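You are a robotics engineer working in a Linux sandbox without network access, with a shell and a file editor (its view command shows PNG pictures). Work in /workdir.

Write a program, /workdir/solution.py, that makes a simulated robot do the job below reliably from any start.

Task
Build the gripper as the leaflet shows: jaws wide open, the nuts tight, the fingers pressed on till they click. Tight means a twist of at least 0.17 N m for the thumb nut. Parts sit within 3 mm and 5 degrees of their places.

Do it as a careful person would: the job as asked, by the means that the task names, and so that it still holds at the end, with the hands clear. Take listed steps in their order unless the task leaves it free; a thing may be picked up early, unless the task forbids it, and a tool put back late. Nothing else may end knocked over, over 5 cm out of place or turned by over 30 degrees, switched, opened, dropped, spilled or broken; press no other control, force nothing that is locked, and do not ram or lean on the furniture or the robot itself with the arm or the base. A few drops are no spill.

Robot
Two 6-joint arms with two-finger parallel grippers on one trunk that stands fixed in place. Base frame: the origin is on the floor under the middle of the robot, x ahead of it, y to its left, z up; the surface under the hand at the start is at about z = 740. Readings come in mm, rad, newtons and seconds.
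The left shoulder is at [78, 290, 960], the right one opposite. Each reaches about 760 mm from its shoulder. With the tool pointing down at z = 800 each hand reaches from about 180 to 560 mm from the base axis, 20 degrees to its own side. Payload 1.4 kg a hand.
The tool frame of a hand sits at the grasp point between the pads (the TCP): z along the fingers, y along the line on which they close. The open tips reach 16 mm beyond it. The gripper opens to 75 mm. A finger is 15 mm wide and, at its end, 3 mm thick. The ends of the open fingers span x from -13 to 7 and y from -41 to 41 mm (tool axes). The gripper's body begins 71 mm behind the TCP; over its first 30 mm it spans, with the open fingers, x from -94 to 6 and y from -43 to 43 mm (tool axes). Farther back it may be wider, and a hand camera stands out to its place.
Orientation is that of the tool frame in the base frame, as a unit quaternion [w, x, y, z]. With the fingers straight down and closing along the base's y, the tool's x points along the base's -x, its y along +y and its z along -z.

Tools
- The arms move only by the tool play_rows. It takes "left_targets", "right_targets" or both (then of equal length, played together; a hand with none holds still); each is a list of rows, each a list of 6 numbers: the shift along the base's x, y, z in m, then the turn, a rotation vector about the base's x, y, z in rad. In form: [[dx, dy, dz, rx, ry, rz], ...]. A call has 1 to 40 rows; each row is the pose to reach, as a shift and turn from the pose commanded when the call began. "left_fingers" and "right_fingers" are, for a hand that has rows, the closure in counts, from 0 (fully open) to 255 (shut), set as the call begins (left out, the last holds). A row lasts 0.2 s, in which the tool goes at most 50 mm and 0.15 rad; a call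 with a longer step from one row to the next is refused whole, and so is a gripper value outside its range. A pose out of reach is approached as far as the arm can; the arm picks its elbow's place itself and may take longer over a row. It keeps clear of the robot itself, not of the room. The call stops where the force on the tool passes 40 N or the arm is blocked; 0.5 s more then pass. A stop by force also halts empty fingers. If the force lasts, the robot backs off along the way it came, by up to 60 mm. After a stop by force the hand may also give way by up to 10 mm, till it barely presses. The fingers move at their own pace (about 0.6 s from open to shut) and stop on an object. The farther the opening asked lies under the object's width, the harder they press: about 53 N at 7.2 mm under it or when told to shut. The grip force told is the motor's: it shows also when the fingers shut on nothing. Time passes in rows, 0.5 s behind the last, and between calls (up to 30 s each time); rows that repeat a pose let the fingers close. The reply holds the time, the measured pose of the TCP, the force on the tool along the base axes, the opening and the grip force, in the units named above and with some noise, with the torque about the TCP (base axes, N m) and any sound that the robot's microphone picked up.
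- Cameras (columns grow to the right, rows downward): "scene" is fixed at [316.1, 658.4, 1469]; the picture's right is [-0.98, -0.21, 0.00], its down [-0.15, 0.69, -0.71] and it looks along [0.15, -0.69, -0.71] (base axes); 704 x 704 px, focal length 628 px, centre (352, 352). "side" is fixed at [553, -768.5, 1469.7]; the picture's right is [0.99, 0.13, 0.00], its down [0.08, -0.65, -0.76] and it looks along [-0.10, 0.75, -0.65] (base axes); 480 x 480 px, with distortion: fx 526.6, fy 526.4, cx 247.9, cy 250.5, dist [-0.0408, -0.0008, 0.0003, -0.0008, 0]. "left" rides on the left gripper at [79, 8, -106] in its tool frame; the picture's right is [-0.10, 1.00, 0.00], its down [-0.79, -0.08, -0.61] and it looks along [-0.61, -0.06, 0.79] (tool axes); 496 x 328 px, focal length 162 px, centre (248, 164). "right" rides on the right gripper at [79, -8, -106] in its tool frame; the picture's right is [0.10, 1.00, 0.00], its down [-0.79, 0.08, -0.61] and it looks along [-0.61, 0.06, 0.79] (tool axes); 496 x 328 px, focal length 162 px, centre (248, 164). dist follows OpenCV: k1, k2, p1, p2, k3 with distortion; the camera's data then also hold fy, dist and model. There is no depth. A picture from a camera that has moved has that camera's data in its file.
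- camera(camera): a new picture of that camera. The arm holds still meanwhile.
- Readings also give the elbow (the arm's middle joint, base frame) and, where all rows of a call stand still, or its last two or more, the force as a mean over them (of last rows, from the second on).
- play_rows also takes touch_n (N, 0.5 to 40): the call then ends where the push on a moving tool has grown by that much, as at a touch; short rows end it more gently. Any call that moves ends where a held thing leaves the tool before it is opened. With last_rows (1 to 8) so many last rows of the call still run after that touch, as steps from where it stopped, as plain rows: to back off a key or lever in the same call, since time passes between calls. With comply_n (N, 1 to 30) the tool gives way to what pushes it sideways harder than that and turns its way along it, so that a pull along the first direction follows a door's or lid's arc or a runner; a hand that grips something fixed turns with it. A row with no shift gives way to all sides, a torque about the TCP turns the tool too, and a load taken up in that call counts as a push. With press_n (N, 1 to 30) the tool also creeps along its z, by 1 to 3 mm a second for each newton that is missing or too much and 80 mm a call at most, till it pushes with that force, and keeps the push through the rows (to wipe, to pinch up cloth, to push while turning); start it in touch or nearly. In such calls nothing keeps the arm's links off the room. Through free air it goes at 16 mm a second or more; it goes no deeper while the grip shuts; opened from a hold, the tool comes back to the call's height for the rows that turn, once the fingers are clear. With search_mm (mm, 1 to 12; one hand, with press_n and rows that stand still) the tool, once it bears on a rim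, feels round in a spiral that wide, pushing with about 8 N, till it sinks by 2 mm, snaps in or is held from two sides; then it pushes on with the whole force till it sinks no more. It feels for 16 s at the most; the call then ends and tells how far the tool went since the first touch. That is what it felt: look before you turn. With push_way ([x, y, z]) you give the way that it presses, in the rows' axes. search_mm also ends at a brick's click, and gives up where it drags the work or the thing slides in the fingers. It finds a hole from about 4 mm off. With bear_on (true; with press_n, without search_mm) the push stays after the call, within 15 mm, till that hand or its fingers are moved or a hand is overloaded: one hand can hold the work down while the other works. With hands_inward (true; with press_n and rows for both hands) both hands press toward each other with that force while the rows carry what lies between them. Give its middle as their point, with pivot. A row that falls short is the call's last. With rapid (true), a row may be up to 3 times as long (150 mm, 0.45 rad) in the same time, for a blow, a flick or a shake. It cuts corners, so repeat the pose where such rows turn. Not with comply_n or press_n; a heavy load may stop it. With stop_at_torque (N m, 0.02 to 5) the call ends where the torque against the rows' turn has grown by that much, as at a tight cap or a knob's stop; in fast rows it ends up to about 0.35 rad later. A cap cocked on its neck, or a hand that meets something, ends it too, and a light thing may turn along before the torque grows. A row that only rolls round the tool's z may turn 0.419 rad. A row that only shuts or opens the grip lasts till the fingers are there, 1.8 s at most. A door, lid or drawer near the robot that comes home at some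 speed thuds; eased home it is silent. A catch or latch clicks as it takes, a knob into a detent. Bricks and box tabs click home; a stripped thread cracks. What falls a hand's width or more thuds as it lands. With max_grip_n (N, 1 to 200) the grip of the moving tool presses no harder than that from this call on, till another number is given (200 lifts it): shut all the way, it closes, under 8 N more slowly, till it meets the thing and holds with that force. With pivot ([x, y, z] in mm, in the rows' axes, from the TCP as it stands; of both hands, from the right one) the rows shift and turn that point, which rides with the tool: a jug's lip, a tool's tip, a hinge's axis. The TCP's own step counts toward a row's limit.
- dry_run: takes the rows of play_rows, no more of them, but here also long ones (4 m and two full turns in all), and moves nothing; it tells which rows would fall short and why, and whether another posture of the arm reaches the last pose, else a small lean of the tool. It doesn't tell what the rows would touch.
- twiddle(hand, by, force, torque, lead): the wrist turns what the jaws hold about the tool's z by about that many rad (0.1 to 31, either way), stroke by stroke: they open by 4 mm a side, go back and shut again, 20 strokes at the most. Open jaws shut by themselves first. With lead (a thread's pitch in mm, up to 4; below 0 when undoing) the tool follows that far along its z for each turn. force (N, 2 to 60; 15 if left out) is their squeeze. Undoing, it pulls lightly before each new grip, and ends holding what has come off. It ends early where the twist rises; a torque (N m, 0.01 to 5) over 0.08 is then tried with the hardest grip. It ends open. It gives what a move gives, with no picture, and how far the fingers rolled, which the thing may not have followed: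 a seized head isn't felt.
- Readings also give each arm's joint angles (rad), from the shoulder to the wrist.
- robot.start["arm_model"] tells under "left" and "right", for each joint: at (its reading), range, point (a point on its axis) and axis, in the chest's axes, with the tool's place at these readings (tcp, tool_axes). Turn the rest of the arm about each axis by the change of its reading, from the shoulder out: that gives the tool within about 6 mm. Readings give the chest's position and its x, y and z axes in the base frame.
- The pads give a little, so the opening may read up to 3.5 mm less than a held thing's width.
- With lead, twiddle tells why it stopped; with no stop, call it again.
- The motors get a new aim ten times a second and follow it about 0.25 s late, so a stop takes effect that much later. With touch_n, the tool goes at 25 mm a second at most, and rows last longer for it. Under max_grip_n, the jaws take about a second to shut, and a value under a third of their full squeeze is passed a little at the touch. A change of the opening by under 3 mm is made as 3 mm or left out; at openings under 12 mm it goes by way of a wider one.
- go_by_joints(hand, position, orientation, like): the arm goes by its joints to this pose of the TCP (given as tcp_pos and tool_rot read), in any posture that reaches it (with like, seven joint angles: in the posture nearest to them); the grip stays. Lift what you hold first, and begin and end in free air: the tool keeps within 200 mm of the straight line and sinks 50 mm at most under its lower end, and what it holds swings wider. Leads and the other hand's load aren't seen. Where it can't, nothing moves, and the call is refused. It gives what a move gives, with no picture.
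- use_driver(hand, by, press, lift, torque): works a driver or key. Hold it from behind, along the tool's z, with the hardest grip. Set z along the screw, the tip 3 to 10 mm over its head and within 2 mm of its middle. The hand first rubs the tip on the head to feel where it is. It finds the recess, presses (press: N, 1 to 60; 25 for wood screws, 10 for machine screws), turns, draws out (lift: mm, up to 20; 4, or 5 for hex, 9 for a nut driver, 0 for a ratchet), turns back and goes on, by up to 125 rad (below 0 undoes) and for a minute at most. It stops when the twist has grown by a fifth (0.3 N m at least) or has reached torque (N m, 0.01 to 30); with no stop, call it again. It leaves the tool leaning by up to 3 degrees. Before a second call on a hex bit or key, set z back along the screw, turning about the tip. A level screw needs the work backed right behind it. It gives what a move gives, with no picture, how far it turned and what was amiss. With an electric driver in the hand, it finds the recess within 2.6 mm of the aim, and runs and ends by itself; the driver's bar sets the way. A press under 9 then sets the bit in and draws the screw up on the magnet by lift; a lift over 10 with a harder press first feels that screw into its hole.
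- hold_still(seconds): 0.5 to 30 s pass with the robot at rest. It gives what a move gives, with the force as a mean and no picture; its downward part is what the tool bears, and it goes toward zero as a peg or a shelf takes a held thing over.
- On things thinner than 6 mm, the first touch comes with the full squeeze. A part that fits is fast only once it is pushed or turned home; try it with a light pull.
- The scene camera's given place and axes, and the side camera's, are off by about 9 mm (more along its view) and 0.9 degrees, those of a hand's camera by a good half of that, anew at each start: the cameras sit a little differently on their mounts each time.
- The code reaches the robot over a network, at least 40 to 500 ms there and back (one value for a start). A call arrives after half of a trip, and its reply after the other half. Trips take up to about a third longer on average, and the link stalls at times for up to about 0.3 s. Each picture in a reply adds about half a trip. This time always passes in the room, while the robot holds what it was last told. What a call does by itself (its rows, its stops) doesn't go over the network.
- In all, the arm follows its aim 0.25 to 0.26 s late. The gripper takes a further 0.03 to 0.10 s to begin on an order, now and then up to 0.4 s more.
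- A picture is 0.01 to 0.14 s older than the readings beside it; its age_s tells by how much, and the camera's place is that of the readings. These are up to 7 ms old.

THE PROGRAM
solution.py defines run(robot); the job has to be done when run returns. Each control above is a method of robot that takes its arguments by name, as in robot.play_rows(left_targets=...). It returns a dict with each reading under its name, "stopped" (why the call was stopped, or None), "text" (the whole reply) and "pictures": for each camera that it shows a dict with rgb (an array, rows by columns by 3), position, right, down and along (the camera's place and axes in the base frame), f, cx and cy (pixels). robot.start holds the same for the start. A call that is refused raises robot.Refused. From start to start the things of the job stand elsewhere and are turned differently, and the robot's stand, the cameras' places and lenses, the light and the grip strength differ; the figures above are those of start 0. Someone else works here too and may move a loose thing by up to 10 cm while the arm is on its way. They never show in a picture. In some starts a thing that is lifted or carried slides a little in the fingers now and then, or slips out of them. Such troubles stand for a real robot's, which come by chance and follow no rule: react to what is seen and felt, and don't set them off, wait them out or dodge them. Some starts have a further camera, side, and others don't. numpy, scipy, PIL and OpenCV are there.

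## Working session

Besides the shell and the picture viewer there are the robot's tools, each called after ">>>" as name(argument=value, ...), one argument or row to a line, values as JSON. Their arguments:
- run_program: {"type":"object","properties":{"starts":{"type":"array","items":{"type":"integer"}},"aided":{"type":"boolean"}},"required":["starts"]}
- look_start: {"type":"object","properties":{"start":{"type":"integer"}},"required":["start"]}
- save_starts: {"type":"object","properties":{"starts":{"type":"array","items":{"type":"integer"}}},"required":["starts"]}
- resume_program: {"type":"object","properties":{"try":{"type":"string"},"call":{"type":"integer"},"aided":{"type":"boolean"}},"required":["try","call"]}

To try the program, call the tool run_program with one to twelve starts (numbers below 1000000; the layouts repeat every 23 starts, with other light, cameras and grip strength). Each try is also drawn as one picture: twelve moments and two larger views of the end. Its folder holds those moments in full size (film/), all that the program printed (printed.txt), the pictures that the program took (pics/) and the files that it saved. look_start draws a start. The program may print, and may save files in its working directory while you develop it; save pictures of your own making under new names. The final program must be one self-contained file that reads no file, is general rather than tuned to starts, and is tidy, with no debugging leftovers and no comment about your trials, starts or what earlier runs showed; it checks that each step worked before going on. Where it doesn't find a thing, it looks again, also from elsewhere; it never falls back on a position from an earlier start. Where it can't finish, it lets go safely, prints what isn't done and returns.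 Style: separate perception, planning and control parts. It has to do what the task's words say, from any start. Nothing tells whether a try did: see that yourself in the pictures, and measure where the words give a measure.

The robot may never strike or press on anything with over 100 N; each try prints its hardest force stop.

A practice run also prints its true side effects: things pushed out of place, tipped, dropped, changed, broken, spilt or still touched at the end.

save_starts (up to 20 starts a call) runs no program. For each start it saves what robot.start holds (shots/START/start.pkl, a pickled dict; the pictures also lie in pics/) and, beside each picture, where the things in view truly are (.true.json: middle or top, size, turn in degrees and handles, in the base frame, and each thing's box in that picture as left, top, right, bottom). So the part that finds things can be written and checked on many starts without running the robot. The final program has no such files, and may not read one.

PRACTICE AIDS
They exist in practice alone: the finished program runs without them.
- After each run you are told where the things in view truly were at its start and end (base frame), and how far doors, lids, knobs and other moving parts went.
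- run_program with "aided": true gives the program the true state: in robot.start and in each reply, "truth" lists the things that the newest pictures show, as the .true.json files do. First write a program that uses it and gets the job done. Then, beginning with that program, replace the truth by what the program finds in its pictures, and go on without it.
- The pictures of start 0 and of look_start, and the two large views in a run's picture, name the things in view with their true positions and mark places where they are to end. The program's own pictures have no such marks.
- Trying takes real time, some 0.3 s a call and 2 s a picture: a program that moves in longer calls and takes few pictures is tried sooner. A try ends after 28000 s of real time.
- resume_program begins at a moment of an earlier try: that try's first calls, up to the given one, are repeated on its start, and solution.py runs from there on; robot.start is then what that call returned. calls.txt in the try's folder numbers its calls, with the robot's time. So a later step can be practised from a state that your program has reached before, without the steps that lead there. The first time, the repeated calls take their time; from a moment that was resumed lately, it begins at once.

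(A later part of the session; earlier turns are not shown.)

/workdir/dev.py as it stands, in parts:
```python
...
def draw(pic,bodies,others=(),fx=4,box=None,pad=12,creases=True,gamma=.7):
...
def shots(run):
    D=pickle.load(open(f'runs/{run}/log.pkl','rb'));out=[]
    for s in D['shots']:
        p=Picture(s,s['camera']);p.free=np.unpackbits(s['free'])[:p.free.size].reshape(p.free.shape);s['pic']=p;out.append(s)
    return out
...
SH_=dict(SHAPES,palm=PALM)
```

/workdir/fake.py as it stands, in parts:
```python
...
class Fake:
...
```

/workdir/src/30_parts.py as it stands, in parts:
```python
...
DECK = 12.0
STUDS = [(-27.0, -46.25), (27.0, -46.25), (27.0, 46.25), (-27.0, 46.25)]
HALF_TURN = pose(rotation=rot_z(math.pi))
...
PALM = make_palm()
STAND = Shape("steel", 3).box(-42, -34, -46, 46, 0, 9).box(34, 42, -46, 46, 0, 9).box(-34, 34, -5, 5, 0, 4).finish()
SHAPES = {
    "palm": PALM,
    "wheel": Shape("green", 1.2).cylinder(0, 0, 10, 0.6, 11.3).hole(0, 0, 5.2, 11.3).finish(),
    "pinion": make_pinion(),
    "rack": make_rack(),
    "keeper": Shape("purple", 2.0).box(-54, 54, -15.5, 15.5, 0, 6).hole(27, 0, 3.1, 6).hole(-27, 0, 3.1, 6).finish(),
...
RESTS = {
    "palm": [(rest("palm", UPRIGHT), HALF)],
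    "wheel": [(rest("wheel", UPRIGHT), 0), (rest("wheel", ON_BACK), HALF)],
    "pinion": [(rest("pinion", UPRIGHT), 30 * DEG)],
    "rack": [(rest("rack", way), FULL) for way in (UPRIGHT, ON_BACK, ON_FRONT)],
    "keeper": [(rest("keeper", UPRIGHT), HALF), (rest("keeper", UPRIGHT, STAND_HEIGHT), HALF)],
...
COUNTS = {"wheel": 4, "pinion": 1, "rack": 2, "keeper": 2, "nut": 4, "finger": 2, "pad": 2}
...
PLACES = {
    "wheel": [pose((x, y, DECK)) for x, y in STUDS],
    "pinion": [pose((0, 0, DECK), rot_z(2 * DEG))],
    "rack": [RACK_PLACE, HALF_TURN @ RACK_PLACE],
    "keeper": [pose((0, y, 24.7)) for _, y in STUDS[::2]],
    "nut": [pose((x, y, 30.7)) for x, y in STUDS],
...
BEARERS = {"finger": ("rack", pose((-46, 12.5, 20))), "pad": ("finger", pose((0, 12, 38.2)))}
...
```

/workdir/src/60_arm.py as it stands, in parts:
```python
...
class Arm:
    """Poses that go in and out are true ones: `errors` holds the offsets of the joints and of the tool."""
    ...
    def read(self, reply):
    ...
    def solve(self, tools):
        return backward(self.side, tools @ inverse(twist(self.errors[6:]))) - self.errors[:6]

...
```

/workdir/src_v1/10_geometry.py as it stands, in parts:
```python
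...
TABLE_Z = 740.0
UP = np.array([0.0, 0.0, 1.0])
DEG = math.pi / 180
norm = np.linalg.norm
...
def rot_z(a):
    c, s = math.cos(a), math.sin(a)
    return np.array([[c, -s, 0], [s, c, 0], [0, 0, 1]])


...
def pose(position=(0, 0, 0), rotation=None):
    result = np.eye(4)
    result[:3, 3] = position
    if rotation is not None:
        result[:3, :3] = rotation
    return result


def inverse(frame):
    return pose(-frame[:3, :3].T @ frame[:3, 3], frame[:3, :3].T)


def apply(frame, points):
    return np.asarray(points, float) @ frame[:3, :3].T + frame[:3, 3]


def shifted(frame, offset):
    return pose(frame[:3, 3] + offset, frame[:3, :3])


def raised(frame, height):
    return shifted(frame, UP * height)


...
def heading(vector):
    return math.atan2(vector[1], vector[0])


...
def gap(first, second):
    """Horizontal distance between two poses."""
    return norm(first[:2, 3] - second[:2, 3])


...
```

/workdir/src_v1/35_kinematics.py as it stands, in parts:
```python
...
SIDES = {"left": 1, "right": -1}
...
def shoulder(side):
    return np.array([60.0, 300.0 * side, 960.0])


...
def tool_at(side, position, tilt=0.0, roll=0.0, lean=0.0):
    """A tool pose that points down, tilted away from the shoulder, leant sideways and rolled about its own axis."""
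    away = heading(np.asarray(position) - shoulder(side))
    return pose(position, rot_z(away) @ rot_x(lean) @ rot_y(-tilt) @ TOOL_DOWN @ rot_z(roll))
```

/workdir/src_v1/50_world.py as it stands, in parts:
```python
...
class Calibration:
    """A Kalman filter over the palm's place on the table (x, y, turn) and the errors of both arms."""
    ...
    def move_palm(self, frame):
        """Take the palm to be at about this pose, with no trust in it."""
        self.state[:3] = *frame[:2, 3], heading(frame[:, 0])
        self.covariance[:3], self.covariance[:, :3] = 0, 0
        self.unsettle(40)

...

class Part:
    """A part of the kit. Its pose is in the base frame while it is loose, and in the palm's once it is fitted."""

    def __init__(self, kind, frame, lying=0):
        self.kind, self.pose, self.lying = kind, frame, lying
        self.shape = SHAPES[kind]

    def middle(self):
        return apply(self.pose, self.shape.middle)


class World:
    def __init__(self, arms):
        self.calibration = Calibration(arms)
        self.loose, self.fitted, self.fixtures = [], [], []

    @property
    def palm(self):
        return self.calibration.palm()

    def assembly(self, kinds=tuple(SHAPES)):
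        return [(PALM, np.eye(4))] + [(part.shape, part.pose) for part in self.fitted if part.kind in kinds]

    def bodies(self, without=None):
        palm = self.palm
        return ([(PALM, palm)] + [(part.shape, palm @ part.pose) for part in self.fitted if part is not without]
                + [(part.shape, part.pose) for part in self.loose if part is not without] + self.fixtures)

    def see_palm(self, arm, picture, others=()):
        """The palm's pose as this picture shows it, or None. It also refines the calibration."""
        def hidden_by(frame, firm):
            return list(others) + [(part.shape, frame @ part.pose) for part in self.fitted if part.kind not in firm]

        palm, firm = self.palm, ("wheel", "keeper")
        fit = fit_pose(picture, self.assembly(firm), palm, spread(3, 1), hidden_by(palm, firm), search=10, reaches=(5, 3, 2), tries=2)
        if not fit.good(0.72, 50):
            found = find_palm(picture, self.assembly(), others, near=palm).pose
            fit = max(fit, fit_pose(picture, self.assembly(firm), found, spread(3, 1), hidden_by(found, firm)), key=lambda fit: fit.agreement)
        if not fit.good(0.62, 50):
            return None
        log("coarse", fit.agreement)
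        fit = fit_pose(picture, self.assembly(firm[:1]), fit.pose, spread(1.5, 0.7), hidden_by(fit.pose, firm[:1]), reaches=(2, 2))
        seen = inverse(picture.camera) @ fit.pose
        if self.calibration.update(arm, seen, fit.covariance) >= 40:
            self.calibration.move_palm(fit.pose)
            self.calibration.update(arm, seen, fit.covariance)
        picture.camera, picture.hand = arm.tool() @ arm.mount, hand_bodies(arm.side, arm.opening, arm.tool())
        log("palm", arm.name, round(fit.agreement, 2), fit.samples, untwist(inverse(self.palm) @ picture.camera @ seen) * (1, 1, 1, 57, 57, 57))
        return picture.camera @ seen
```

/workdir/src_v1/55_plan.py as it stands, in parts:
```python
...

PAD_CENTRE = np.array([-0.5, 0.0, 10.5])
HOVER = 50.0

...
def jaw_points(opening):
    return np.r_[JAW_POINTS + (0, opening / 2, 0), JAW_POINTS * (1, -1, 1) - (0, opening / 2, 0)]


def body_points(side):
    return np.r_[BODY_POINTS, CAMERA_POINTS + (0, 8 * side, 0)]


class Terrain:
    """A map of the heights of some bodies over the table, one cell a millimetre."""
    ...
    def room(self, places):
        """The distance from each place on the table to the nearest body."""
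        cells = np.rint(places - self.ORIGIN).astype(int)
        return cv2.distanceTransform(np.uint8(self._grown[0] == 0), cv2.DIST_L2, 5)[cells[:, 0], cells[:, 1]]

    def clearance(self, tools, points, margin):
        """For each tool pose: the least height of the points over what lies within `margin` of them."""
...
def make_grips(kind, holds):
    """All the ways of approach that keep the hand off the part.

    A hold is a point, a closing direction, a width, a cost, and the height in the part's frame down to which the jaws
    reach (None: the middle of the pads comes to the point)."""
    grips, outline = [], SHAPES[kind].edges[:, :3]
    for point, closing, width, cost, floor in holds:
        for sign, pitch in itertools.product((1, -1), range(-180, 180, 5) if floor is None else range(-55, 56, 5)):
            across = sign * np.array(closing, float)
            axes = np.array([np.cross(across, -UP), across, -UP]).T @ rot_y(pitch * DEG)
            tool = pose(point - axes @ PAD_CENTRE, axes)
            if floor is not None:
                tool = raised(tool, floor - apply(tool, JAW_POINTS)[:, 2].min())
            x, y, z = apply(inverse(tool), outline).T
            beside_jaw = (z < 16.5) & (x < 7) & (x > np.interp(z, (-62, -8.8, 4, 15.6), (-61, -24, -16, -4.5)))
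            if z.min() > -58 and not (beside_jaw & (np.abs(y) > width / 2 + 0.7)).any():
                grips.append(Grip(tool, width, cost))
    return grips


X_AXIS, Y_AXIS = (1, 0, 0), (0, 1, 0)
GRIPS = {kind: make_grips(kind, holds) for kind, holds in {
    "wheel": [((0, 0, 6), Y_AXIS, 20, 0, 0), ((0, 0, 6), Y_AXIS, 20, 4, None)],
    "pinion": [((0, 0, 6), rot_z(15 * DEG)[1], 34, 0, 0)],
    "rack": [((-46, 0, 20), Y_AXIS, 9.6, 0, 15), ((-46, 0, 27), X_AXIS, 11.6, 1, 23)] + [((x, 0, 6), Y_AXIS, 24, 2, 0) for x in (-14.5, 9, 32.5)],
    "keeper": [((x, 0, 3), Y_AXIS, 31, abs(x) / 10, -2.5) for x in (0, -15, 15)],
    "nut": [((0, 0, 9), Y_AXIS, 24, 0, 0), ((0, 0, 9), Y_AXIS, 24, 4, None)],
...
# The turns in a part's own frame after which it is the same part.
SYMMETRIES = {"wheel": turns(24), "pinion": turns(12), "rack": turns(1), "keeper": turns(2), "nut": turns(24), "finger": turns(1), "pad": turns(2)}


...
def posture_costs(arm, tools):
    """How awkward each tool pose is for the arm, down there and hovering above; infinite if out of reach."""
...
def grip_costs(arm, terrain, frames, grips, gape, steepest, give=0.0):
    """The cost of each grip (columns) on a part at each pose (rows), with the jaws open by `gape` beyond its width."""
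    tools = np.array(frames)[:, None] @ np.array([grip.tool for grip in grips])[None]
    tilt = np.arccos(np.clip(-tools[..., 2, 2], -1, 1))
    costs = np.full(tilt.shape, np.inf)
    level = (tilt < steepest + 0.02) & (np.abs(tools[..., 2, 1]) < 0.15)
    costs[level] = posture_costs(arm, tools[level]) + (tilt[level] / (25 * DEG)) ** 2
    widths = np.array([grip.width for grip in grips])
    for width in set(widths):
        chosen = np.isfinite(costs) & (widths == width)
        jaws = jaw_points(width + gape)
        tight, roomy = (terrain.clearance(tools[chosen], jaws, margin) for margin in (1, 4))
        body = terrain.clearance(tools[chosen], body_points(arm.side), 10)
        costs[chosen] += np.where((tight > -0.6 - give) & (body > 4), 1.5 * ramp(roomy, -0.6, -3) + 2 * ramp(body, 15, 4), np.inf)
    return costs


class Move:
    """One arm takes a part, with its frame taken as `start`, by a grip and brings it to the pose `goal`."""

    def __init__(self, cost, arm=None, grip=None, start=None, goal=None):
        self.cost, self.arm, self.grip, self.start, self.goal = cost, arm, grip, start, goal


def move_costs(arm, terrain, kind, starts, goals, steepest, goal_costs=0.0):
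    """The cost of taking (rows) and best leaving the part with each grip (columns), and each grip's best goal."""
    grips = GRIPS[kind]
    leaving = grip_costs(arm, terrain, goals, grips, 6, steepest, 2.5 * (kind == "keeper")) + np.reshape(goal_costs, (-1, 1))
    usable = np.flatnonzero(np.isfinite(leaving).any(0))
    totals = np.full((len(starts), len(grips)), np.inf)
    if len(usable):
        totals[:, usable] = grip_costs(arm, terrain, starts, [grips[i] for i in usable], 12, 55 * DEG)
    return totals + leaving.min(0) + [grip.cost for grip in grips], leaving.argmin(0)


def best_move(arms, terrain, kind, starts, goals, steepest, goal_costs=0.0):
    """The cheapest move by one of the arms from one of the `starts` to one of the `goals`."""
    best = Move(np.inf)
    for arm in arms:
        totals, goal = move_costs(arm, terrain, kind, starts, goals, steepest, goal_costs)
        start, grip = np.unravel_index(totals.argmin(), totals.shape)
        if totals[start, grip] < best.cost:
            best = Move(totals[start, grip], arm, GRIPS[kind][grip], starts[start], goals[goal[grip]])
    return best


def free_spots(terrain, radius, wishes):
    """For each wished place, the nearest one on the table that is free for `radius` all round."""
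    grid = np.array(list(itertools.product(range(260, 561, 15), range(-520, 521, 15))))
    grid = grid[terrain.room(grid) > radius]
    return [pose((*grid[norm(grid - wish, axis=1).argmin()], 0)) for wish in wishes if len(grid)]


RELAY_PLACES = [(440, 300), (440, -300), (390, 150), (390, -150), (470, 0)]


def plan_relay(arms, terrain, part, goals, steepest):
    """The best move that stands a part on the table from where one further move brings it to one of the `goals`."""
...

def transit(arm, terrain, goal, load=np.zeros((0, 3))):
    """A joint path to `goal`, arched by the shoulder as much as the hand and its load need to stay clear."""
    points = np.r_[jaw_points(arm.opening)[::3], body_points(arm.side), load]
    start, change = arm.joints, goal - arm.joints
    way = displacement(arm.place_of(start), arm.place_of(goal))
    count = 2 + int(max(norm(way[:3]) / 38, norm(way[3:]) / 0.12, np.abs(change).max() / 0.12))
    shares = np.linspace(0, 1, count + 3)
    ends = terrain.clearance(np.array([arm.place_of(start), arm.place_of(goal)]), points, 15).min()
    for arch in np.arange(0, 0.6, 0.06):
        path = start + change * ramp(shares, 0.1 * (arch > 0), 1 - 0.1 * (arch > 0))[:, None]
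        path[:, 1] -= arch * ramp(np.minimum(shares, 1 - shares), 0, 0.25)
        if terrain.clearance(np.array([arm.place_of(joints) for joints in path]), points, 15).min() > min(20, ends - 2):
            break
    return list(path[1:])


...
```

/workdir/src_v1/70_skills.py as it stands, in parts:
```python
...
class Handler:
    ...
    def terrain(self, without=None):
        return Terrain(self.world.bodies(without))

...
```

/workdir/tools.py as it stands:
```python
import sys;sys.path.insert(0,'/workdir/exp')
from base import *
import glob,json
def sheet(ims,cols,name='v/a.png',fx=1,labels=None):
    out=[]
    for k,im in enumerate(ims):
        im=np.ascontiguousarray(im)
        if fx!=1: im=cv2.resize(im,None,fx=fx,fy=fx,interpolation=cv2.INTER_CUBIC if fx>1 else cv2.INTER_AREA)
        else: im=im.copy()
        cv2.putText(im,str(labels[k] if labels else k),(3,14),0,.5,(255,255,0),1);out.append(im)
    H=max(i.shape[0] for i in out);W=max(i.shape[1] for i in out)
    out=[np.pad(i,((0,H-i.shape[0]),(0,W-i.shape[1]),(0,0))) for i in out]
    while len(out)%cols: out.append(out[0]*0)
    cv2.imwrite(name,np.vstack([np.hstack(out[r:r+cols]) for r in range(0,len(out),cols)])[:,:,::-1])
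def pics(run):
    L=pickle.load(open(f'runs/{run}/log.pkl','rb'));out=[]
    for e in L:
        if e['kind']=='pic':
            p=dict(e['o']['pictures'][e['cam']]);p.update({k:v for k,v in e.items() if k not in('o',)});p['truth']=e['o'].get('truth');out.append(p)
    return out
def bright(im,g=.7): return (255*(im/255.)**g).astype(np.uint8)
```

```bash
cd /workdir; python3 - <<'E'
p='src/55_plan.py';s=open(p).read()
s=s.replace("PAD_CENTRE = np.array([-0.5, 0.0, 10.5])\n","PAD_CENTRE, JAW_TIP = np.array([-0.5, 0.0, 10.5]), np.array([1.25, 0.0, 15.6])\n")
s=s.replace('''            beside_jaw = (z < 16.5) & (x < 7) & (x > np.interp(z, (-62, -8.8, 4, 15.6), (-61, -24, -16, -4.5)))
            if z.min() > -58 and not (beside_jaw & (np.abs(y) > width / 2 + 0.7)).any():
''','''            levels, outside = (-62, -8.8, 4, 15.6), np.abs(y) - width / 2
            in_jaw = ((z < 16.5) & (x < 7) & (x > np.interp(z, levels, (-61, -24, -16, -4.5)))
                      & (outside > 0.7) & (outside < np.interp(z, levels, (38, 17, 15, 13))))
            if z.min() > -58 and not in_jaw.any():
''')
s=s.replace('''GRIPS = {kind: make_grips(kind, holds) for kind, holds in {
''','''GRIPS = {kind: make_grips(kind, holds) for kind, holds in {
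    "palm": [((0, 0, 19), rot_z(turn * DEG)[1], 8, 0, DECK + 2) for turn in range(0, 180, 15)],
''')
s=s.replace('''SYMMETRIES = {"wheel": turns(24), "pinion": turns(12), "rack": turns(1), "keeper": turns(2), "nut": turns(24), "finger": turns(1), "pad": turns(2)}
''','''SYMMETRIES = {kind: turns(count) for kind, count in dict(palm=2, wheel=24, pinion=12, rack=1, keeper=2, nut=24, finger=1, pad=2).items()}
# How far the hand may tilt while it fits a part, and while it takes one from the table or leaves one there.
FITTING_TILT = {kind: angle * DEG for kind, angle in dict(wheel=30, pinion=30, rack=20, keeper=20, nut=1, finger=10, pad=10).items()}
TABLE_TILT = 55 * DEG
''')
s=s.replace("(tight > -0.6 - give) & (body > 4)","(tight > -0.6 - give) & (body > 3)")
a=s.index("class Move:");b=s.index("def transit(")
s=s[:a]+'''class Move:
    """One arm takes a part, with its frame taken as `start`, by a grip and brings it to a goal."""

    def __init__(self, cost, arm=None, grip=None, start=None, goal=None):
        self.cost, self.arm, self.grip, self.start, self.goal = cost, arm, grip, start, goal


class Goals:
    """Poses to which a part may be brought, the cost of going on from each, and how far the hand may tilt there."""

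    def __init__(self, poses, steepest=TABLE_TILT, costs=0.0, final=False):
        self.poses, self.steepest, self.costs, self.final = poses, steepest, np.reshape(costs, (-1, 1)), final

    def leaving_costs(self, arm, terrain, kind, grips):
        return grip_costs(arm, terrain, self.poses, grips, 6, self.steepest, 2.5 * (kind == "keeper")) + self.costs


def move_costs(arm, terrain, kind, starts, goals):
    """The cost of taking the part at each start (rows) with each grip (columns) to the best goal, and each grip's best goal."""
    grips = GRIPS[kind]
    leaving = goals.leaving_costs(arm, terrain, kind, grips)
    usable = np.flatnonzero(np.isfinite(leaving).any(0))
    totals = np.full((len(starts), len(grips)), np.inf)
    if len(usable):
        totals[:, usable] = grip_costs(arm, terrain, starts, [grips[i] for i in usable], 12, TABLE_TILT)
    return totals + leaving.min(0) + [grip.cost for grip in grips], leaving.argmin(0)


def best_move(arms, terrain, part, goals):
    """The cheapest move by one of the arms that brings the part to one of the goals, or None."""
    best, starts = Move(np.inf), [part.pose @ turn for turn in SYMMETRIES[part.kind]]
    for arm in arms:
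        totals, goal = move_costs(arm, terrain, part.kind, starts, goals)
        start, grip = np.unravel_index(totals.argmin(), totals.shape)
        if totals[start, grip] < best.cost:
            best = Move(totals[start, grip], arm, GRIPS[part.kind][grip], starts[start], goals.poses[goal[grip]])
    return best if best.arm else None


RELAY_PLACES = [(440, 300), (440, -300), (390, 170), (390, -170), (470, 0)]


def elbow_room(kind):
    return norm(SHAPES[kind].high - SHAPES[kind].low) / 2 + 20


def resting_places(terrain, kind, rests):
    """Poses in which a part could be left on free spots of the table; each row holds poses that look the same."""
    grid = np.array(list(itertools.product(range(260, 561, 15), range(-520, 521, 15))))
    grid = grid[terrain.room(grid) > elbow_room(kind)]
    spots = {tuple(grid[norm(grid - wish, axis=1).argmin()]) for wish in RELAY_PLACES if len(grid)}
    copies = SYMMETRIES[kind][::max(1, len(SYMMETRIES[kind]) // 4)]
    return np.array([[pose((*spot, 0)) @ turn @ RESTS[kind][index][0] @ copy for copy in copies]
                     for spot in sorted(spots) for turn in turns(18) for index in rests]).reshape(-1, len(copies), 4, 4)


def stages(arms, terrain, kind, seats):
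    """The goals for a part, nearest to its seat first: the seats, places one move before them, places two moves before them."""
    goals = Goals([seat @ turn for seat in seats for turn in SYMMETRIES[kind]], FITTING_TILT[kind], final=True)
    yield goals
    for rests in ([0], range(1 if kind == "keeper" else len(RESTS[kind]))):
        places = resting_places(terrain, kind, rests)
        poses = places.reshape(-1, 4, 4)
        onward = np.min([move_costs(arm, terrain, kind, poses, goals)[0].min(1) for arm in arms], 0)
        onward = np.repeat(onward.reshape(places.shape[:2]).min(1), places.shape[1])
        if not np.isfinite(onward).any():
            return
        goals = Goals(poses[np.isfinite(onward)], costs=2 * onward[np.isfinite(onward)])
        yield goals


class Drag:
    """The shut jaws come down at `tool`, behind or on a part that no grip reaches, and draw it along by `shift`."""

    def __init__(self, cost, arm=None, tool=None, shift=None):
        self.cost, self.arm, self.tool, self.shift = cost, arm, tool, shift


def plan_drag(arms, terrain, part, length=56.0):
    best, middle, own = Drag(np.inf), part.middle(), Terrain([(part.shape, part.pose)])
    outline, top = part.shape.edges[:, :3], apply(part.pose, part.shape.corners)[:, 2].max()
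    angles = np.array(list(itertools.product(range(10, 71, 4), range(-105, 106, 35)))) * DEG
    for arm, swerve in itertools.product(arms, np.array([0, -20, 20, -40, 40]) * DEG):
        way = rot_z(heading(shoulder(arm.side) - middle) + swerve)[:, 0]
        if terrain.clearance(np.array([shifted(part.pose, way * far) for far in np.linspace(20, length, 5)]), outline, 4).min() < -3:
            continue
        extent = ((middle - apply(part.pose, outline)) @ way).max()
        for behind in np.arange(0, extent + 16, 3):
            tip = np.r_[(middle - way * behind)[:2], top + 30]
            tools = np.array([tool_at(arm.side, tip, *each) @ pose(-JAW_TIP) for each in angles])
            drop = own.clearance(tools, jaw_points(0), 1)
            tools[:, 2, 3] -= drop
            ends = tools.copy()
            ends[:, :3, 3] += way * length
            hand = np.r_[jaw_points(0), body_points(arm.side) - 4 * UP]
            free = (terrain.clearance(tools, hand, 4) > -1) & (terrain.clearance(ends, hand, 4) > -1)
            free &= np.minimum(terrain.clearance(tools, body_points(arm.side), 10), terrain.clearance(ends, body_points(arm.side), 10)) > 6
            hook = np.clip(drop - 30, 0, 8)
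            costs = posture_costs(arm, tools) + posture_costs(arm, ends) + angles[:, 0] + 3 * abs(swerve) + behind / 20
            costs = np.where(free, costs - hook / 2 - min(behind, extent) / 3, np.inf)
            if costs.min() < best.cost:
                best = Drag(costs.min(), arm, tools[costs.argmin()], way * length)
    return best if best.arm else None


def sites(world):
    """Poses of the palm at which a hand can work straight down on all of it, best first, each with the parts in its way."""
    poses = [world.palm] + [pose((x, y, TABLE_Z), rot_z(turn * DEG))
                            for x, y, turn in itertools.product(range(315, 421, 15), range(-200, 201, 20), range(0, 180, 15))]
    poses = np.array(poses)
    spots = poses[:, :2] @ np.array([(x, y, 0, 1) for x, y in STUDS + [(-55, -18), (55, 18)]]).T
    reached = sum(norm(spots - shoulder(side)[:2, None], axis=1) < 472 for side in (1, -1)) * (spots[:, 0] > 280)
    costs = np.where(reached > 0, 0.6 * (2 - reached), np.inf).sum(1) + norm(poses[:, :2, 3] - (345, 0), axis=1) / 200

    def in_the_way(shape, frame, margin):
        local = (apply(frame, shape.edges[::3, :3])[None] - poses[:, None, :3, 3]) @ poses[:, :3, :3]
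        return (np.abs(local[..., :2]) < PALM.high[:2] + margin).all(2).any(1)

    blocking = np.array([in_the_way(part.shape, part.pose, 18) for part in world.loose]).reshape(-1, len(poses))
    blocking[:, 0] = False
    costs += 2 * blocking.sum(0) + 2 * (np.arange(len(poses)) > 0)
    if world.stand is not None:
        costs[1:][in_the_way(STAND, world.stand, 45)[1:]] = np.inf
    for index in np.argsort(costs)[:np.isfinite(costs).sum()]:
        yield poses[index], [part for part, blocks in zip(world.loose, blocking[:, index]) if blocks]


'''+s[b:]
s=s.replace("hand = np.r_[jaw_points(0), body_points(arm.side) - 4 * UP]\n            free = (terrain.clearance(tools, hand, 4) > -1) & (terrain.clearance(ends, hand, 4) > -1)\n            free &= np.minimum(terrain.clearance(tools, body_points(arm.side), 10), terrain.clearance(ends, body_points(arm.side), 10)) > 6\n",
"free = np.all([terrain.clearance(at, points, margin) > least for at in (tools, ends)\n                           for points, margin, least in ((jaw_points(0), 4, -1), (body_points(arm.side), 10, 6))], 0)\n")
open(p,'w').write(s)

p='src/50_world.py';s=open(p).read()
a=s.index("class Part:");b=s.index("    def see_palm(")
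s=s[:a]+'''class Part:
    """A part of the kit. Its pose is in the base frame while it is loose, and in the palm's once it is fitted."""

    def __init__(self, kind, frame):
        self.kind, self.pose, self.shape = kind, frame, SHAPES[kind]
        self.missed, self.fast = False, False

    def middle(self):
        return apply(self.pose, self.shape.middle)

    def rest(self):
        """The index of the way in which it lies, and its pose with height and tilt made exactly so."""
        def unlike(lying):
            tilt = min(norm((self.pose @ turn)[2, :3] - lying[2, :3]) for turn in SYMMETRIES[self.kind])
            return tilt + abs(apply(lying, self.shape.middle)[2] - self.middle()[2]) / 100

        index = int(np.argmin([unlike(lying) for lying, _ in RESTS[self.kind]]))
        lying = RESTS[self.kind][index][0]
        copy = min((self.pose @ turn for turn in SYMMETRIES[self.kind]), key=lambda frame: round(norm(frame[2, :3] - lying[2, :3]), 1))
        return index, pose((*self.middle()[:2], 0), rot_z(heading((copy @ inverse(lying))[:, 0]))) @ lying


class World:
    def __init__(self, arms):
        self.calibration = Calibration(arms)
        self.loose, self.fitted, self.stand = [], [], None

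    @property
    def palm(self):
        return self.calibration.palm()

    def assembly(self, kinds=tuple(SHAPES)):
        return [(PALM, np.eye(4))] + [(part.shape, part.pose) for part in self.fitted if part.kind in kinds]

    def bodies(self, without=None):
        palm = self.palm
        built = [(PALM, palm)] + [(part.shape, palm @ part.pose) for part in self.fitted if part is not without]
        return (built * (without is None or without.kind != "palm") + [(part.shape, part.pose) for part in self.loose if part is not without]
                + [(STAND, self.stand)] * (self.stand is not None))

    def open_places(self, kind):
        """The places for a kind of part, in the palm's frame, that are still empty."""
        if kind in BEARERS:
            bearer, offset = BEARERS[kind]
            places = [part.pose @ offset for part in self.fitted if part.kind == bearer]
        else:
            places = PLACES[kind]
        return [place for place in places if all(part.kind != kind or gap(part.pose, place) > 20 for part in self.fitted)]

'''+s[b:]
open(p,'w').write(s)
E
cat > t33.py <<'E'
# offline planner walk-through on saved layouts
from dev import *
import time,fake
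def tilt(T): return round(math.degrees(math.acos(-T[2,2]*.99999)))
for i in map(int,sys.argv[1:]):
    r=fake.Fake(i);arms=[Arm(r,n) for n in SIDES];W=World(arms);t0=time.time();out=[]
    for k,p in pickle.load(open(f'v/lay{i}.pkl','rb')):
        if k=='palm': W.calibration.move_palm(p)
        else: W.loose.append(Part(k,p if k!='keeper' else raised(p,749-p[2,3])))
    K=[p for p in W.loose if p.kind=='keeper'];W.stand=pose((*(K[0].pose[:2,3]+K[1].pose[:2,3])/2,740),K[0].pose[:3,:3])
    palm=Part('palm',W.palm)
    for n,(site,blk) in enumerate(sites(W)):
        if gap(site,W.palm)<1: out.append('stay');break
        T=Terrain([b for b in W.bodies(palm) if not any(b[1] is p.pose for p in blk)])
        m=best_move(arms,T,palm,Goals([site,site@HALF_TURN]))
        if m:
            out.append(f'site#{n}{site[:2,3]}{heading(site[:,0])/DEG:.0f} {m.arm.name[0]}{tilt(m.start@m.grip.tool)}')
            for p in blk:
                T=Terrain(W.bodies(p)+[(PALM,site)]);mm=best_move(arms,T,p,Goals(resting_places(T,p.kind,[p.rest()[0]]).reshape(-1,4,4)))
                out.append('~'+p.kind[:3]+('' if mm else 'FAIL'))
                if mm: p.pose=mm.goal
            W.calibration.move_palm(site);break
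    for kind in COUNTS:
        n=0
        while W.open_places(kind) and n<14:
            n+=1;seats=[W.palm@s for s in W.open_places(kind)];move=None
            parts=sorted((p for p in W.loose if p.kind==kind),key=lambda p:min(norm(p.middle()-shoulder(s)) for s in(1,-1))-1000*getattr(p,'relayed',0))
            for part in parts:
                T=Terrain(W.bodies(part))
                for goals in stages(arms,T,kind,seats):
                    move=best_move(arms,T,part,goals)
                    if move: break
                if move: break
            if not move:
                if not parts: out.append('none '+kind);break
                part=parts[0];d=plan_drag(arms,Terrain(W.bodies(part)),part)
                if not d: out.append('NO '+kind);break
                tip=apply(d.tool,JAW_TIP);out.append(f'DRAG{kind[:3]}[t{tilt(d.tool)} r{d.arm.solve(d.tool)[5]/DEG:.0f} b{norm((tip-part.middle())[:2]):.0f} z{tip[2]-740:.0f}]');part.pose=shifted(part.pose,d.shift*.9);continue
            out.append(f"{kind[0]}{'' if goals.final else '>'}{move.arm.name[0].upper()}{tilt(move.start@move.grip.tool)}"+('' if goals.final else f'/{tilt(move.goal@move.grip.tool)}'))
            if goals.final: W.loose.remove(part);part.pose=inverse(W.palm)@move.goal;W.fitted.append(part)
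            else: part.pose=move.goal;part.relayed=1
    print(i,' '.join(out),'%.0fs'%(time.time()-t0),flush=True)
E
export OMP_NUM_THREADS=1 OPENBLAS_NUM_THREADS=1; (python3 t33.py 0 1 2 3 4 5 6 7 8 9 10 > /tmp/a1 2>&1 &  python3 t33.py 11 12 13 14 15 17 18 19 20 21 22 > /tmp/a2 2>&1; wait); cat /tmp/a1 /tmp/a2 | cut -c1-330
```

```text
0 site#0[345. -40.]165 l20 wL0 wR0 wR0 wR30 p>L45/45 pL0 rL15 rL5 kR0 kR10 nR0 nL0 nR0 n>R35/35 nR0 f>L0/0 f>R45/45 fR0 f>R15/15 f>R35/55 fR0 pL0 pL10 9s
1 site#0[345.   0.]45 l0 wR0 wR0 wR0 wR0 pL5 r>L15/15 rR0 r>L30/30 rL0 kR5 DRAGkee[t34 r33 b54 z3] DRAGkee[t38 r-33 b48 z7] kR0 nR1 nL0 n>L25/25 nR0 n>R30/30 nL0 f>L36/55 fL0 f>R10/10 f>L45/45 fL0 pL0 pL5 11s
2 site#0[345.   0.]0 l5 ~rac wR0 wR0 wL0 wR5 pL0 rL0 r>L25/25 rL0 kR20 DRAGkee[t38 r-67 b57 z7] DRAGkee[t38 r-66 b51 z9] DRAGkee[t26 r-0 b45 z2] kR0 nR0 nR0 nL0 n>L40/40 nL0 f>L45/45 fL0 none finger pL0 11s
3 stay wR0 wR10 wR15 w>R35/35 wL0 p>R50/50 pR0 rL0 rL15 kR0 kR10 nR0 nL0 n>R25/25 nR0 none nut f>L35/55 fR5 DRAGfin[t50 r-67 b48 z11] DRAGfin[t50 r-33 b45 z9] f>R45/45 fR5 pL0 p>L30/30 pL0 13s
4 site#0[345.   0.]30 l10 ~nutFAIL wR0 wR0 wR0 wR5 pR0 rL0 rL15 kR5 DRAGkee[t34 r33 b54 z6] DRAGkee[t30 r0 b48 z7] kR0 nR0 n>L30/30 nL0 n>R45/45 nR0 NO nut f>L1/0 f>L35/55 fL0 DRAGfin[t42 r-0 b42 z12] DRAGfin[t30 r-33 b39 z11] f>L10/10 f>L35/55 fL0 pL0 p>L20/20 pL0 37s
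5 site#0[345.   0.]0 r0 wR0 wR0 wL30 w>R50/50 wR0 pL10 rL5 rL0 kR0 kR0 n>R20/20 nR0 n>R20/20 nR0 n>R25/25 nR0 n>R30/30 nL0 f>L0/0 f>R45/45 fR0 NO finger pL0 14s
6 site#0[345.  60.]15 r0 ~rac wR0 wR0 wR0 wL5 p>L35/35 pR0 rR0 r>L25/25 rL0 kR0 DRAGkee[t22 r32 b51 z2] kR5 nL0 nR0 nR0 n>R30/30 nL0 f>R15/15 f>L45/45 fL0 f>L0/0 f>L35/55 fL0 pL0 p>L50/50 pR0 14s
7 site#0[330.  40.]15 r0 wR0 wR0 wR5 wR30 pR20 rL0 rL10 kR0 kR0 nR1 nR0 nR0 nL0 f>R20/20 f>L45/45 fL0 f>L45/45 fL0 pL0 p>L20/20 pL0 6s
8 site#0[330.   0.]90 l20 ~wheFAIL ~pinFAIL wR5 wR15 w>R45/45 wR0 NO wheel NO pinion rL0 rL0 kR0 kR5 nR1 nR0 nR0 n>R35/35 nR0 f>L45/45 fL0 f>L40/40 f>R45/45 fR0 p>L15/15 pL0 p>R50/50 pR0 42s
9 site#0[ 345. -120.]150 l35 wR0 wR0 wR0 wR20 pR0 rL5 rR5 kR0 kR20 nR0 nR1 n>L25/25 nL0 DRAGnut[t62 r-68 b12 z17] n>R45/45 nR0 f>L1/0 f>R45/45 fR0 NO finger pL5 15s
10 site#0[345.   0.]75 l10 ~nutFAIL ~nutFAIL wL0 wR0 wR0 wR0 pL0 rL0 r>L30/30 rR0 kR0 kR0 nR0 nR1 NO nut f>L45/45 fL0 NO finger pL0 30s
11 site#0[345.   0.]150 l0 wR0 wL5 wR0 wR0 pR0 rL5 rL15 kR10 kR15 nR0 nR0 nR0 n>R40/40 nL0 f>L35/55 fR0 f>L30/30 f>R40/50 fR0 pL10 p>R15/15 pR0 8s
12 site#0[330.  20.]30 l0 wR0 wR0 wR0 wR0 pR0 rL0 rL5 kR10 DRAGkee[t34 r66 b57 z6] DRAGkee[t30 r-33 b51 z8] kR5 nL0 nR0 nR0 DRAGnut[t58 r103 b3 z17] n>R50/50 nR0 f>L35/55 fL0 f>L10/10 f>L35/55 fL0 pL0 p>L25/25 pL0 19s
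13 site#0[345.   0.]15 l5 ~wheFAIL ~rac wR0 wR5 NO wheel p>R40/40 pR0 rR5 rL0 kR0 DRAGkee[t26 r0 b48 z2] kR15 nR0 nR0 nR0 n>R20/20 nR0 f>L45/45 fL0 f>L45/45 fL0 pL0 p>L25/25 pL5 35s
14 site#0[345.   0.]165 l5 ~nutFAIL wR0 wR0 wR0 wL20 pR15 rL0 r>L45/45 rL0 DRAGkee[t46 r66 b39 z6] kR0 DRAGkee[t42 r0 b51 z3] DRAGkee[t58 r-67 b48 z10] DRAGkee[t22 r-32 b48 z2] kR0 nR0 nR0 n>R25/25 nL0 NO nut f>L45/45 fL0 none finger pL0 31s
15 site#0[345. 120.]30 r10 wR0 wR10 wR10 wR30 pL0 rR0 rL0 kR5 kR20 nR0 nR0 nR0 n>R10/10 nL0 f>L50/40 fL0 f>R45/45 fL5 p>L25/25 pL0 p>L40/40 pL0 5s
17 site#0[360.   0.]45 l0 ~nutFAIL wR0 wR0 wL30 wL30 pL0 rL0 r>L15/15 rL0 kR5 DRAGkee[t26 r33 b54 z2] kR0 nL0 nR0 n>L40/40 nL0 NO nut f>L1/0 f>L45/45 fL0 NO finger pL0 19s
18 site#0[345.   0.]165 l5 ~nutFAIL ~rac wR0 wR25 wR25 wR30 pR0 rR0 r>R35/35 rR0 kR0 kR0 nR0 nR0 nL0 NO nut f>L1/0 f>R40/50 fR0 f>L45/45 fL0 pL0 pL5 18s
19 site#0[345.   0.]45 l35 wR0 wR0 wR0 wR20 pR0 rL0 r>L35/35 rR0 kR0 kR5 nR0 nR0 nR0 n>R45/45 nR0 f>L6/5 f>L35/55 fL0 f>L46/45 fL0 pL0 p>L30/30 pR0 7s
20 site#0[345.   0.]15 r5 wR0 wR0 wR30 w>L40/40 wR0 pR0 rL0 rL20 kR0 kR0 nR0 nR0 n>R35/35 nR0 n>R40/40 nL0 f>L35/55 fL0 none finger pR0 7s
21 site#0[330.   0.]90 r15 wR0 wR0 wR0 wR0 p>R45/45 pR0 rL0 rL10 kR0 DRAGkee[t26 r0 b51 z2] kR0 nR1 nR0 nR0 n>R35/35 nR0 f>L35/55 fR0 DRAGfin[t42 r-67 b36 z12] f>R45/45 f>L45/45 fL0 pL0 pL10 13s
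22 site#0[345.   0.]120 r0 wR0 wL0 wR25 wR30 pR30 rR0 r>L30/30 rL0 kR0 kR5 nR0 nR0 nR0 nL0 f>L46/45 fL0 f>L45/45 f>R45/45 fR0 pL0 pR10 5s
```

```bash
cd /workdir; python3 - <<'E'
p='src/55_plan.py';s=open(p).read()
s=s.replace('''        extent = ((middle - apply(part.pose, outline)) @ way).max()
''','''        ahead, aside, _ = ((apply(part.pose, outline) - middle) @ rot_z(heading(way))).T
        extent = -ahead[np.abs(aside) < 4].min()
''')
open(p,'w').write(s)
p='t33.py';s=open(p).read()
s=s.replace("T=Terrain(W.bodies(p)+[(PALM,site)]);mm=best_move(arms,T,p,Goals(resting_places(T,p.kind,[p.rest()[0]]).reshape(-1,4,4)))","mm=best_move(arms,Terrain(W.bodies(p)),p,Goals(resting_places(Terrain(W.bodies(p)+[(PALM,site)]),p.kind,[p.rest()[0]]).reshape(-1,4,4)))")
s=s.replace("if not d: out.append('NO '+kind);break","""if not d:
                    T=Terrain(W.bodies(part));out.append(f'NO {kind} {part.middle()} stages {len(list(stages(arms,T,kind,seats)))} {[s[:2,3] for s in seats]}');break""")
open(p,'w').write(s)
E
export OMP_NUM_THREADS=1 OPENBLAS_NUM_THREADS=1; (python3 t33.py 1 2 4 5 8 9 > /tmp/a1 2>&1 &  python3 t33.py 10 12 13 14 17 18 > /tmp/a2 2>&1; wait); cat /tmp/a1 /tmp/a2 | sed -E 's/ [wprknf][LR][0-9]+//g' | cut -c1-330
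```

```text
1 site#0[345.   0.]45 l0 r>L15/15 r>L30/30 DRAGkee[t22 r101 b45 z5] DRAGkee[t18 r66 b39 z7] n>L25/25 n>R30/30 f>L36/55 f>R10/10 f>L45/45 10s
2 site#0[345.   0.]0 l5 ~rac r>L25/25 DRAGkee[t30 r101 b48 z9] DRAGkee[t22 r101 b45 z7] DRAGkee[t18 r-66 b39 z7] n>L40/40 f>L45/45 none finger 9s
4 site#0[345.   0.]30 l10 ~nut DRAGkee[t22 r101 b48 z7] DRAGkee[t22 r-66 b45 z7] n>L30/30 n>R45/45 f>L1/0 f>L35/55 DRAGfin[t42 r-33 b48 z10] DRAGfin[t26 r-66 b42 z12] DRAGfin[t18 r-66 b42 z11] f>L50/40 p>L20/20 20s
5 site#0[345.   0.]0 r0 w>R50/50 n>R20/20 n>R20/20 n>R25/25 n>R30/30 f>L0/0 f>R45/45 NO finger [615.082 178.571 745.346] stages 3 [array([399.5,  12. ])] 14s
8 site#0[330.   0.]90 l20 ~whe ~pin w>R45/45 n>R35/35 f>L45/45 f>L40/40 f>R45/45 p>L15/15 p>R50/50 13s
9 site#0[ 345. -120.]150 l35 n>L25/25 DRAGnut[t62 r-68 b12 z17] n>R45/45 f>L1/0 f>R45/45 NO finger [443.378 269.373 742.105] stages 3 [array([ 398.198, -136.858])] 12s
10 site#0[345.   0.]75 l10 ~nut ~nut r>L30/30 f>L45/45 NO finger [633.484 -43.789 746.492] stages 3 [array([342.485, -55.749])] 8s
12 site#0[330.  20.]30 l0 DRAGkee[t62 r-68 b57 z18] DRAGkee[t50 r-67 b66 z11] DRAGkee[t30 r-101 b57 z10] DRAGkee[t46 r-33 b69 z7] DRAGkee[t34 r66 b66 z2] DRAGnut[t58 r103 b3 z17] n>R50/50 f>L35/55 f>L10/10 f>L35/55 p>L25/25 18s
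13 site#0[345.   0.]15 l5 ~whe ~rac DRAGwhe[t58 r-68 b15 z12] w>R45/45 p>R40/40 DRAGkee[t22 r0 b24 z7] n>R20/20 f>L45/45 f>L45/45 p>L25/25 17s
14 site#0[345.   0.]165 l5 ~nut r>L45/45 DRAGkee[t18 r-66 b24 z7] DRAGkee[t42 r0 b30 z7] DRAGkee[t26 r0 b39 z7] n>R25/25 f>L45/45 none finger 10s
17 site#0[360.   0.]45 l0 ~nut r>L15/15 DRAGkee[t46 r102 b69 z7] DRAGkee[t42 r67 b66 z11] DRAGkee[t42 r-67 b60 z11] n>L40/40 f>L1/0 f>L45/45 NO finger [608.885  81.584 746.004] stages 3 [array([329.948, -47.023])] 16s
18 site#0[345.   0.]165 l5 ~nut ~rac r>R35/35 f>L1/0 f>R40/50 f>L45/45 7s
```

```bash
cd /workdir; python3 - <<'E'
p='src/55_plan.py';s=open(p).read()
s=s.replace("costs - hook / 2 - min(behind, extent) / 3","costs - hook / 2 + max(0, extent - behind) / 3")
open(p,'w').write(s)
p='t33.py';s=open(p).read()
s=s.replace("    K=[p for","    for p in W.loose: p.pose=p.rest()[1]\n    K=[p for")
open(p,'w').write(s)
E
export OMP_NUM_THREADS=1 OPENBLAS_NUM_THREADS=1; (python3 t33.py 1 2 3 4 5 6 9 > /tmp/a1 2>&1 &  python3 t33.py 10 12 13 14 17 21 > /tmp/a2 2>&1; wait); cat /tmp/a1 /tmp/a2 | sed -E 's/ [wprknf][LR][0-9]+//g' | cut -c1-330
```

```text
1 site#0[345.   0.]45 l0 r>L15/15 r>L30/30 DRAGkee[t34 r-33 b30 z6] n>L25/25 n>R30/30 f>L35/55 f>R10/10 f>L45/45 12s
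2 site#0[345.   0.]0 l5 ~rac r>L25/25 DRAGkee[t42 r0 b33 z7] DRAGkee[t38 r33 b30 z7] n>L40/40 f>L45/45 none finger 9s
3 stay w>R35/35 p>R50/50 n>R25/25 none nut f>L35/55 DRAGfin[t38 r102 b15 z10] DRAGfin[t38 r-0 b15 z11] f>R50/40 p>L30/30 13s
4 site#0[345.   0.]30 l10 ~nut DRAGkee[t34 r33 b30 z6] n>L30/30 n>R45/45 f>L0/0 f>L35/55 DRAGfin[t42 r0 b36 z12] DRAGfin[t30 r0 b36 z9] f>L35/55 p>L20/20 16s
5 site#0[345.   0.]0 r0 w>R50/50 n>R20/20 n>R20/20 n>R25/25 n>R30/30 f>L5/5 f>R45/45 f>L25/25 f>R45/45 14s
6 site#0[345.  60.]15 r0 ~rac p>L35/35 r>L25/25 DRAGkee[t14 r-66 b24 z6] n>R25/25 f>R15/15 f>L45/45 f>L0/0 f>L35/55 p>L50/50 11s
9 site#0[ 345. -120.]150 l35 n>L25/25 DRAGnut[t62 r-68 b12 z17] n>R45/45 f>L0/0 f>R45/45 f>R35/55 p>L35/35 9s
10 site#0[345.   0.]75 l10 ~nut ~nut r>L30/30 f>L45/45 f>L40/40 f>R45/45 8s
12 site#0[330.  20.]30 l0 DRAGkee[t38 r33 b30 z7] DRAGkee[t26 r-0 b27 z8] DRAGnut[t58 r103 b3 z17] n>R50/50 f>L35/55 f>L10/10 f>L35/55 p>L25/25 17s
13 site#0[345.   0.]15 l5 ~whe ~rac DRAGwhe[t58 r-68 b15 z12] w>R45/45 p>R40/40 DRAGkee[t22 r0 b24 z7] n>R20/20 f>L45/45 f>L45/45 p>L25/25 20s
14 site#0[345.   0.]165 l5 ~nut r>L45/45 DRAGkee[t18 r-66 b24 z7] DRAGkee[t42 r0 b30 z7] DRAGkee[t22 r-66 b27 z7] n>R25/25 f>L45/45 none finger 12s
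17 site#0[360.   0.]45 l0 ~nut r>L15/15 DRAGkee[t18 r-66 b24 z7] n>L40/40 f>L5/5 f>L45/45 f>L45/45 9s
21 site#0[330.   0.]90 r15 p>R45/45 DRAGkee[t18 r66 b24 z7] n>R35/35 f>L35/55 DRAGfin[t38 r102 b36 z12] f>R50/50 f>L45/45 9s
```

```bash
cd /workdir; cat t26.py | head -14 | cut -c1-200; cat > t34.py <<'E'
from dev import *
S=[s for s in shots('017_start3') if s['tag']=='both']
ims=[]
for s in (S[0],S[1]):
    pic=s['pic'];B=[(SH_[k],f) for k,f in s['bodies']]
    ims.append(draw(pic,B[1:],B[:1],fx=3.4,box=(130,10,370,200),creases=False))
sheet(ims,2)
E
python3 t34.py
```

```text
from dev import *
def show(p,B,others=(),fx=700,pad=8):
    o=Outline(p,B,others,True);places,scores=o.candidates(p,2)
    ok=((np.abs(places+.3)<.9)&(scores>.25)).any(1)
    H,W=p.free.shape
    x0,y0=np.clip(o.pixels.min(0)-pad,0,[W-20,H-20]).astype(int);x1,y1=np.clip(o.pixels.max(0)+pad,[x0+20,y0+20],[W,H]).astype(int)
    fx=fx/max(x1-x0,y1-y0)
    im=cv2.resize(bright(p.rgb[y0:y1,x0:x1]),None,fx=fx,fy=fx,interpolation=cv2.INTER_CUBIC)
    for px,c,k in zip(o.pixels,o.contour,ok):
        u=((px-[x0,y0]+.5)*fx-.5)*16
        cv2.circle(im,(int(u[0]),int(u[1])),22,((255,255,255) if k else (255,0,0)) if c else ((0,255,255) if k else (0,0,255)),-1,cv2.LINE_AA,4)
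    return im
if __name__=='__main__':
    S=[s for s in shots('010_start3') if s['tag']=='part' and s['bodies'][0][0] in('rack','pinion')][-3:]+[s for s in shots('010_start3') if s['tag']=='both'][-3:-2]
```

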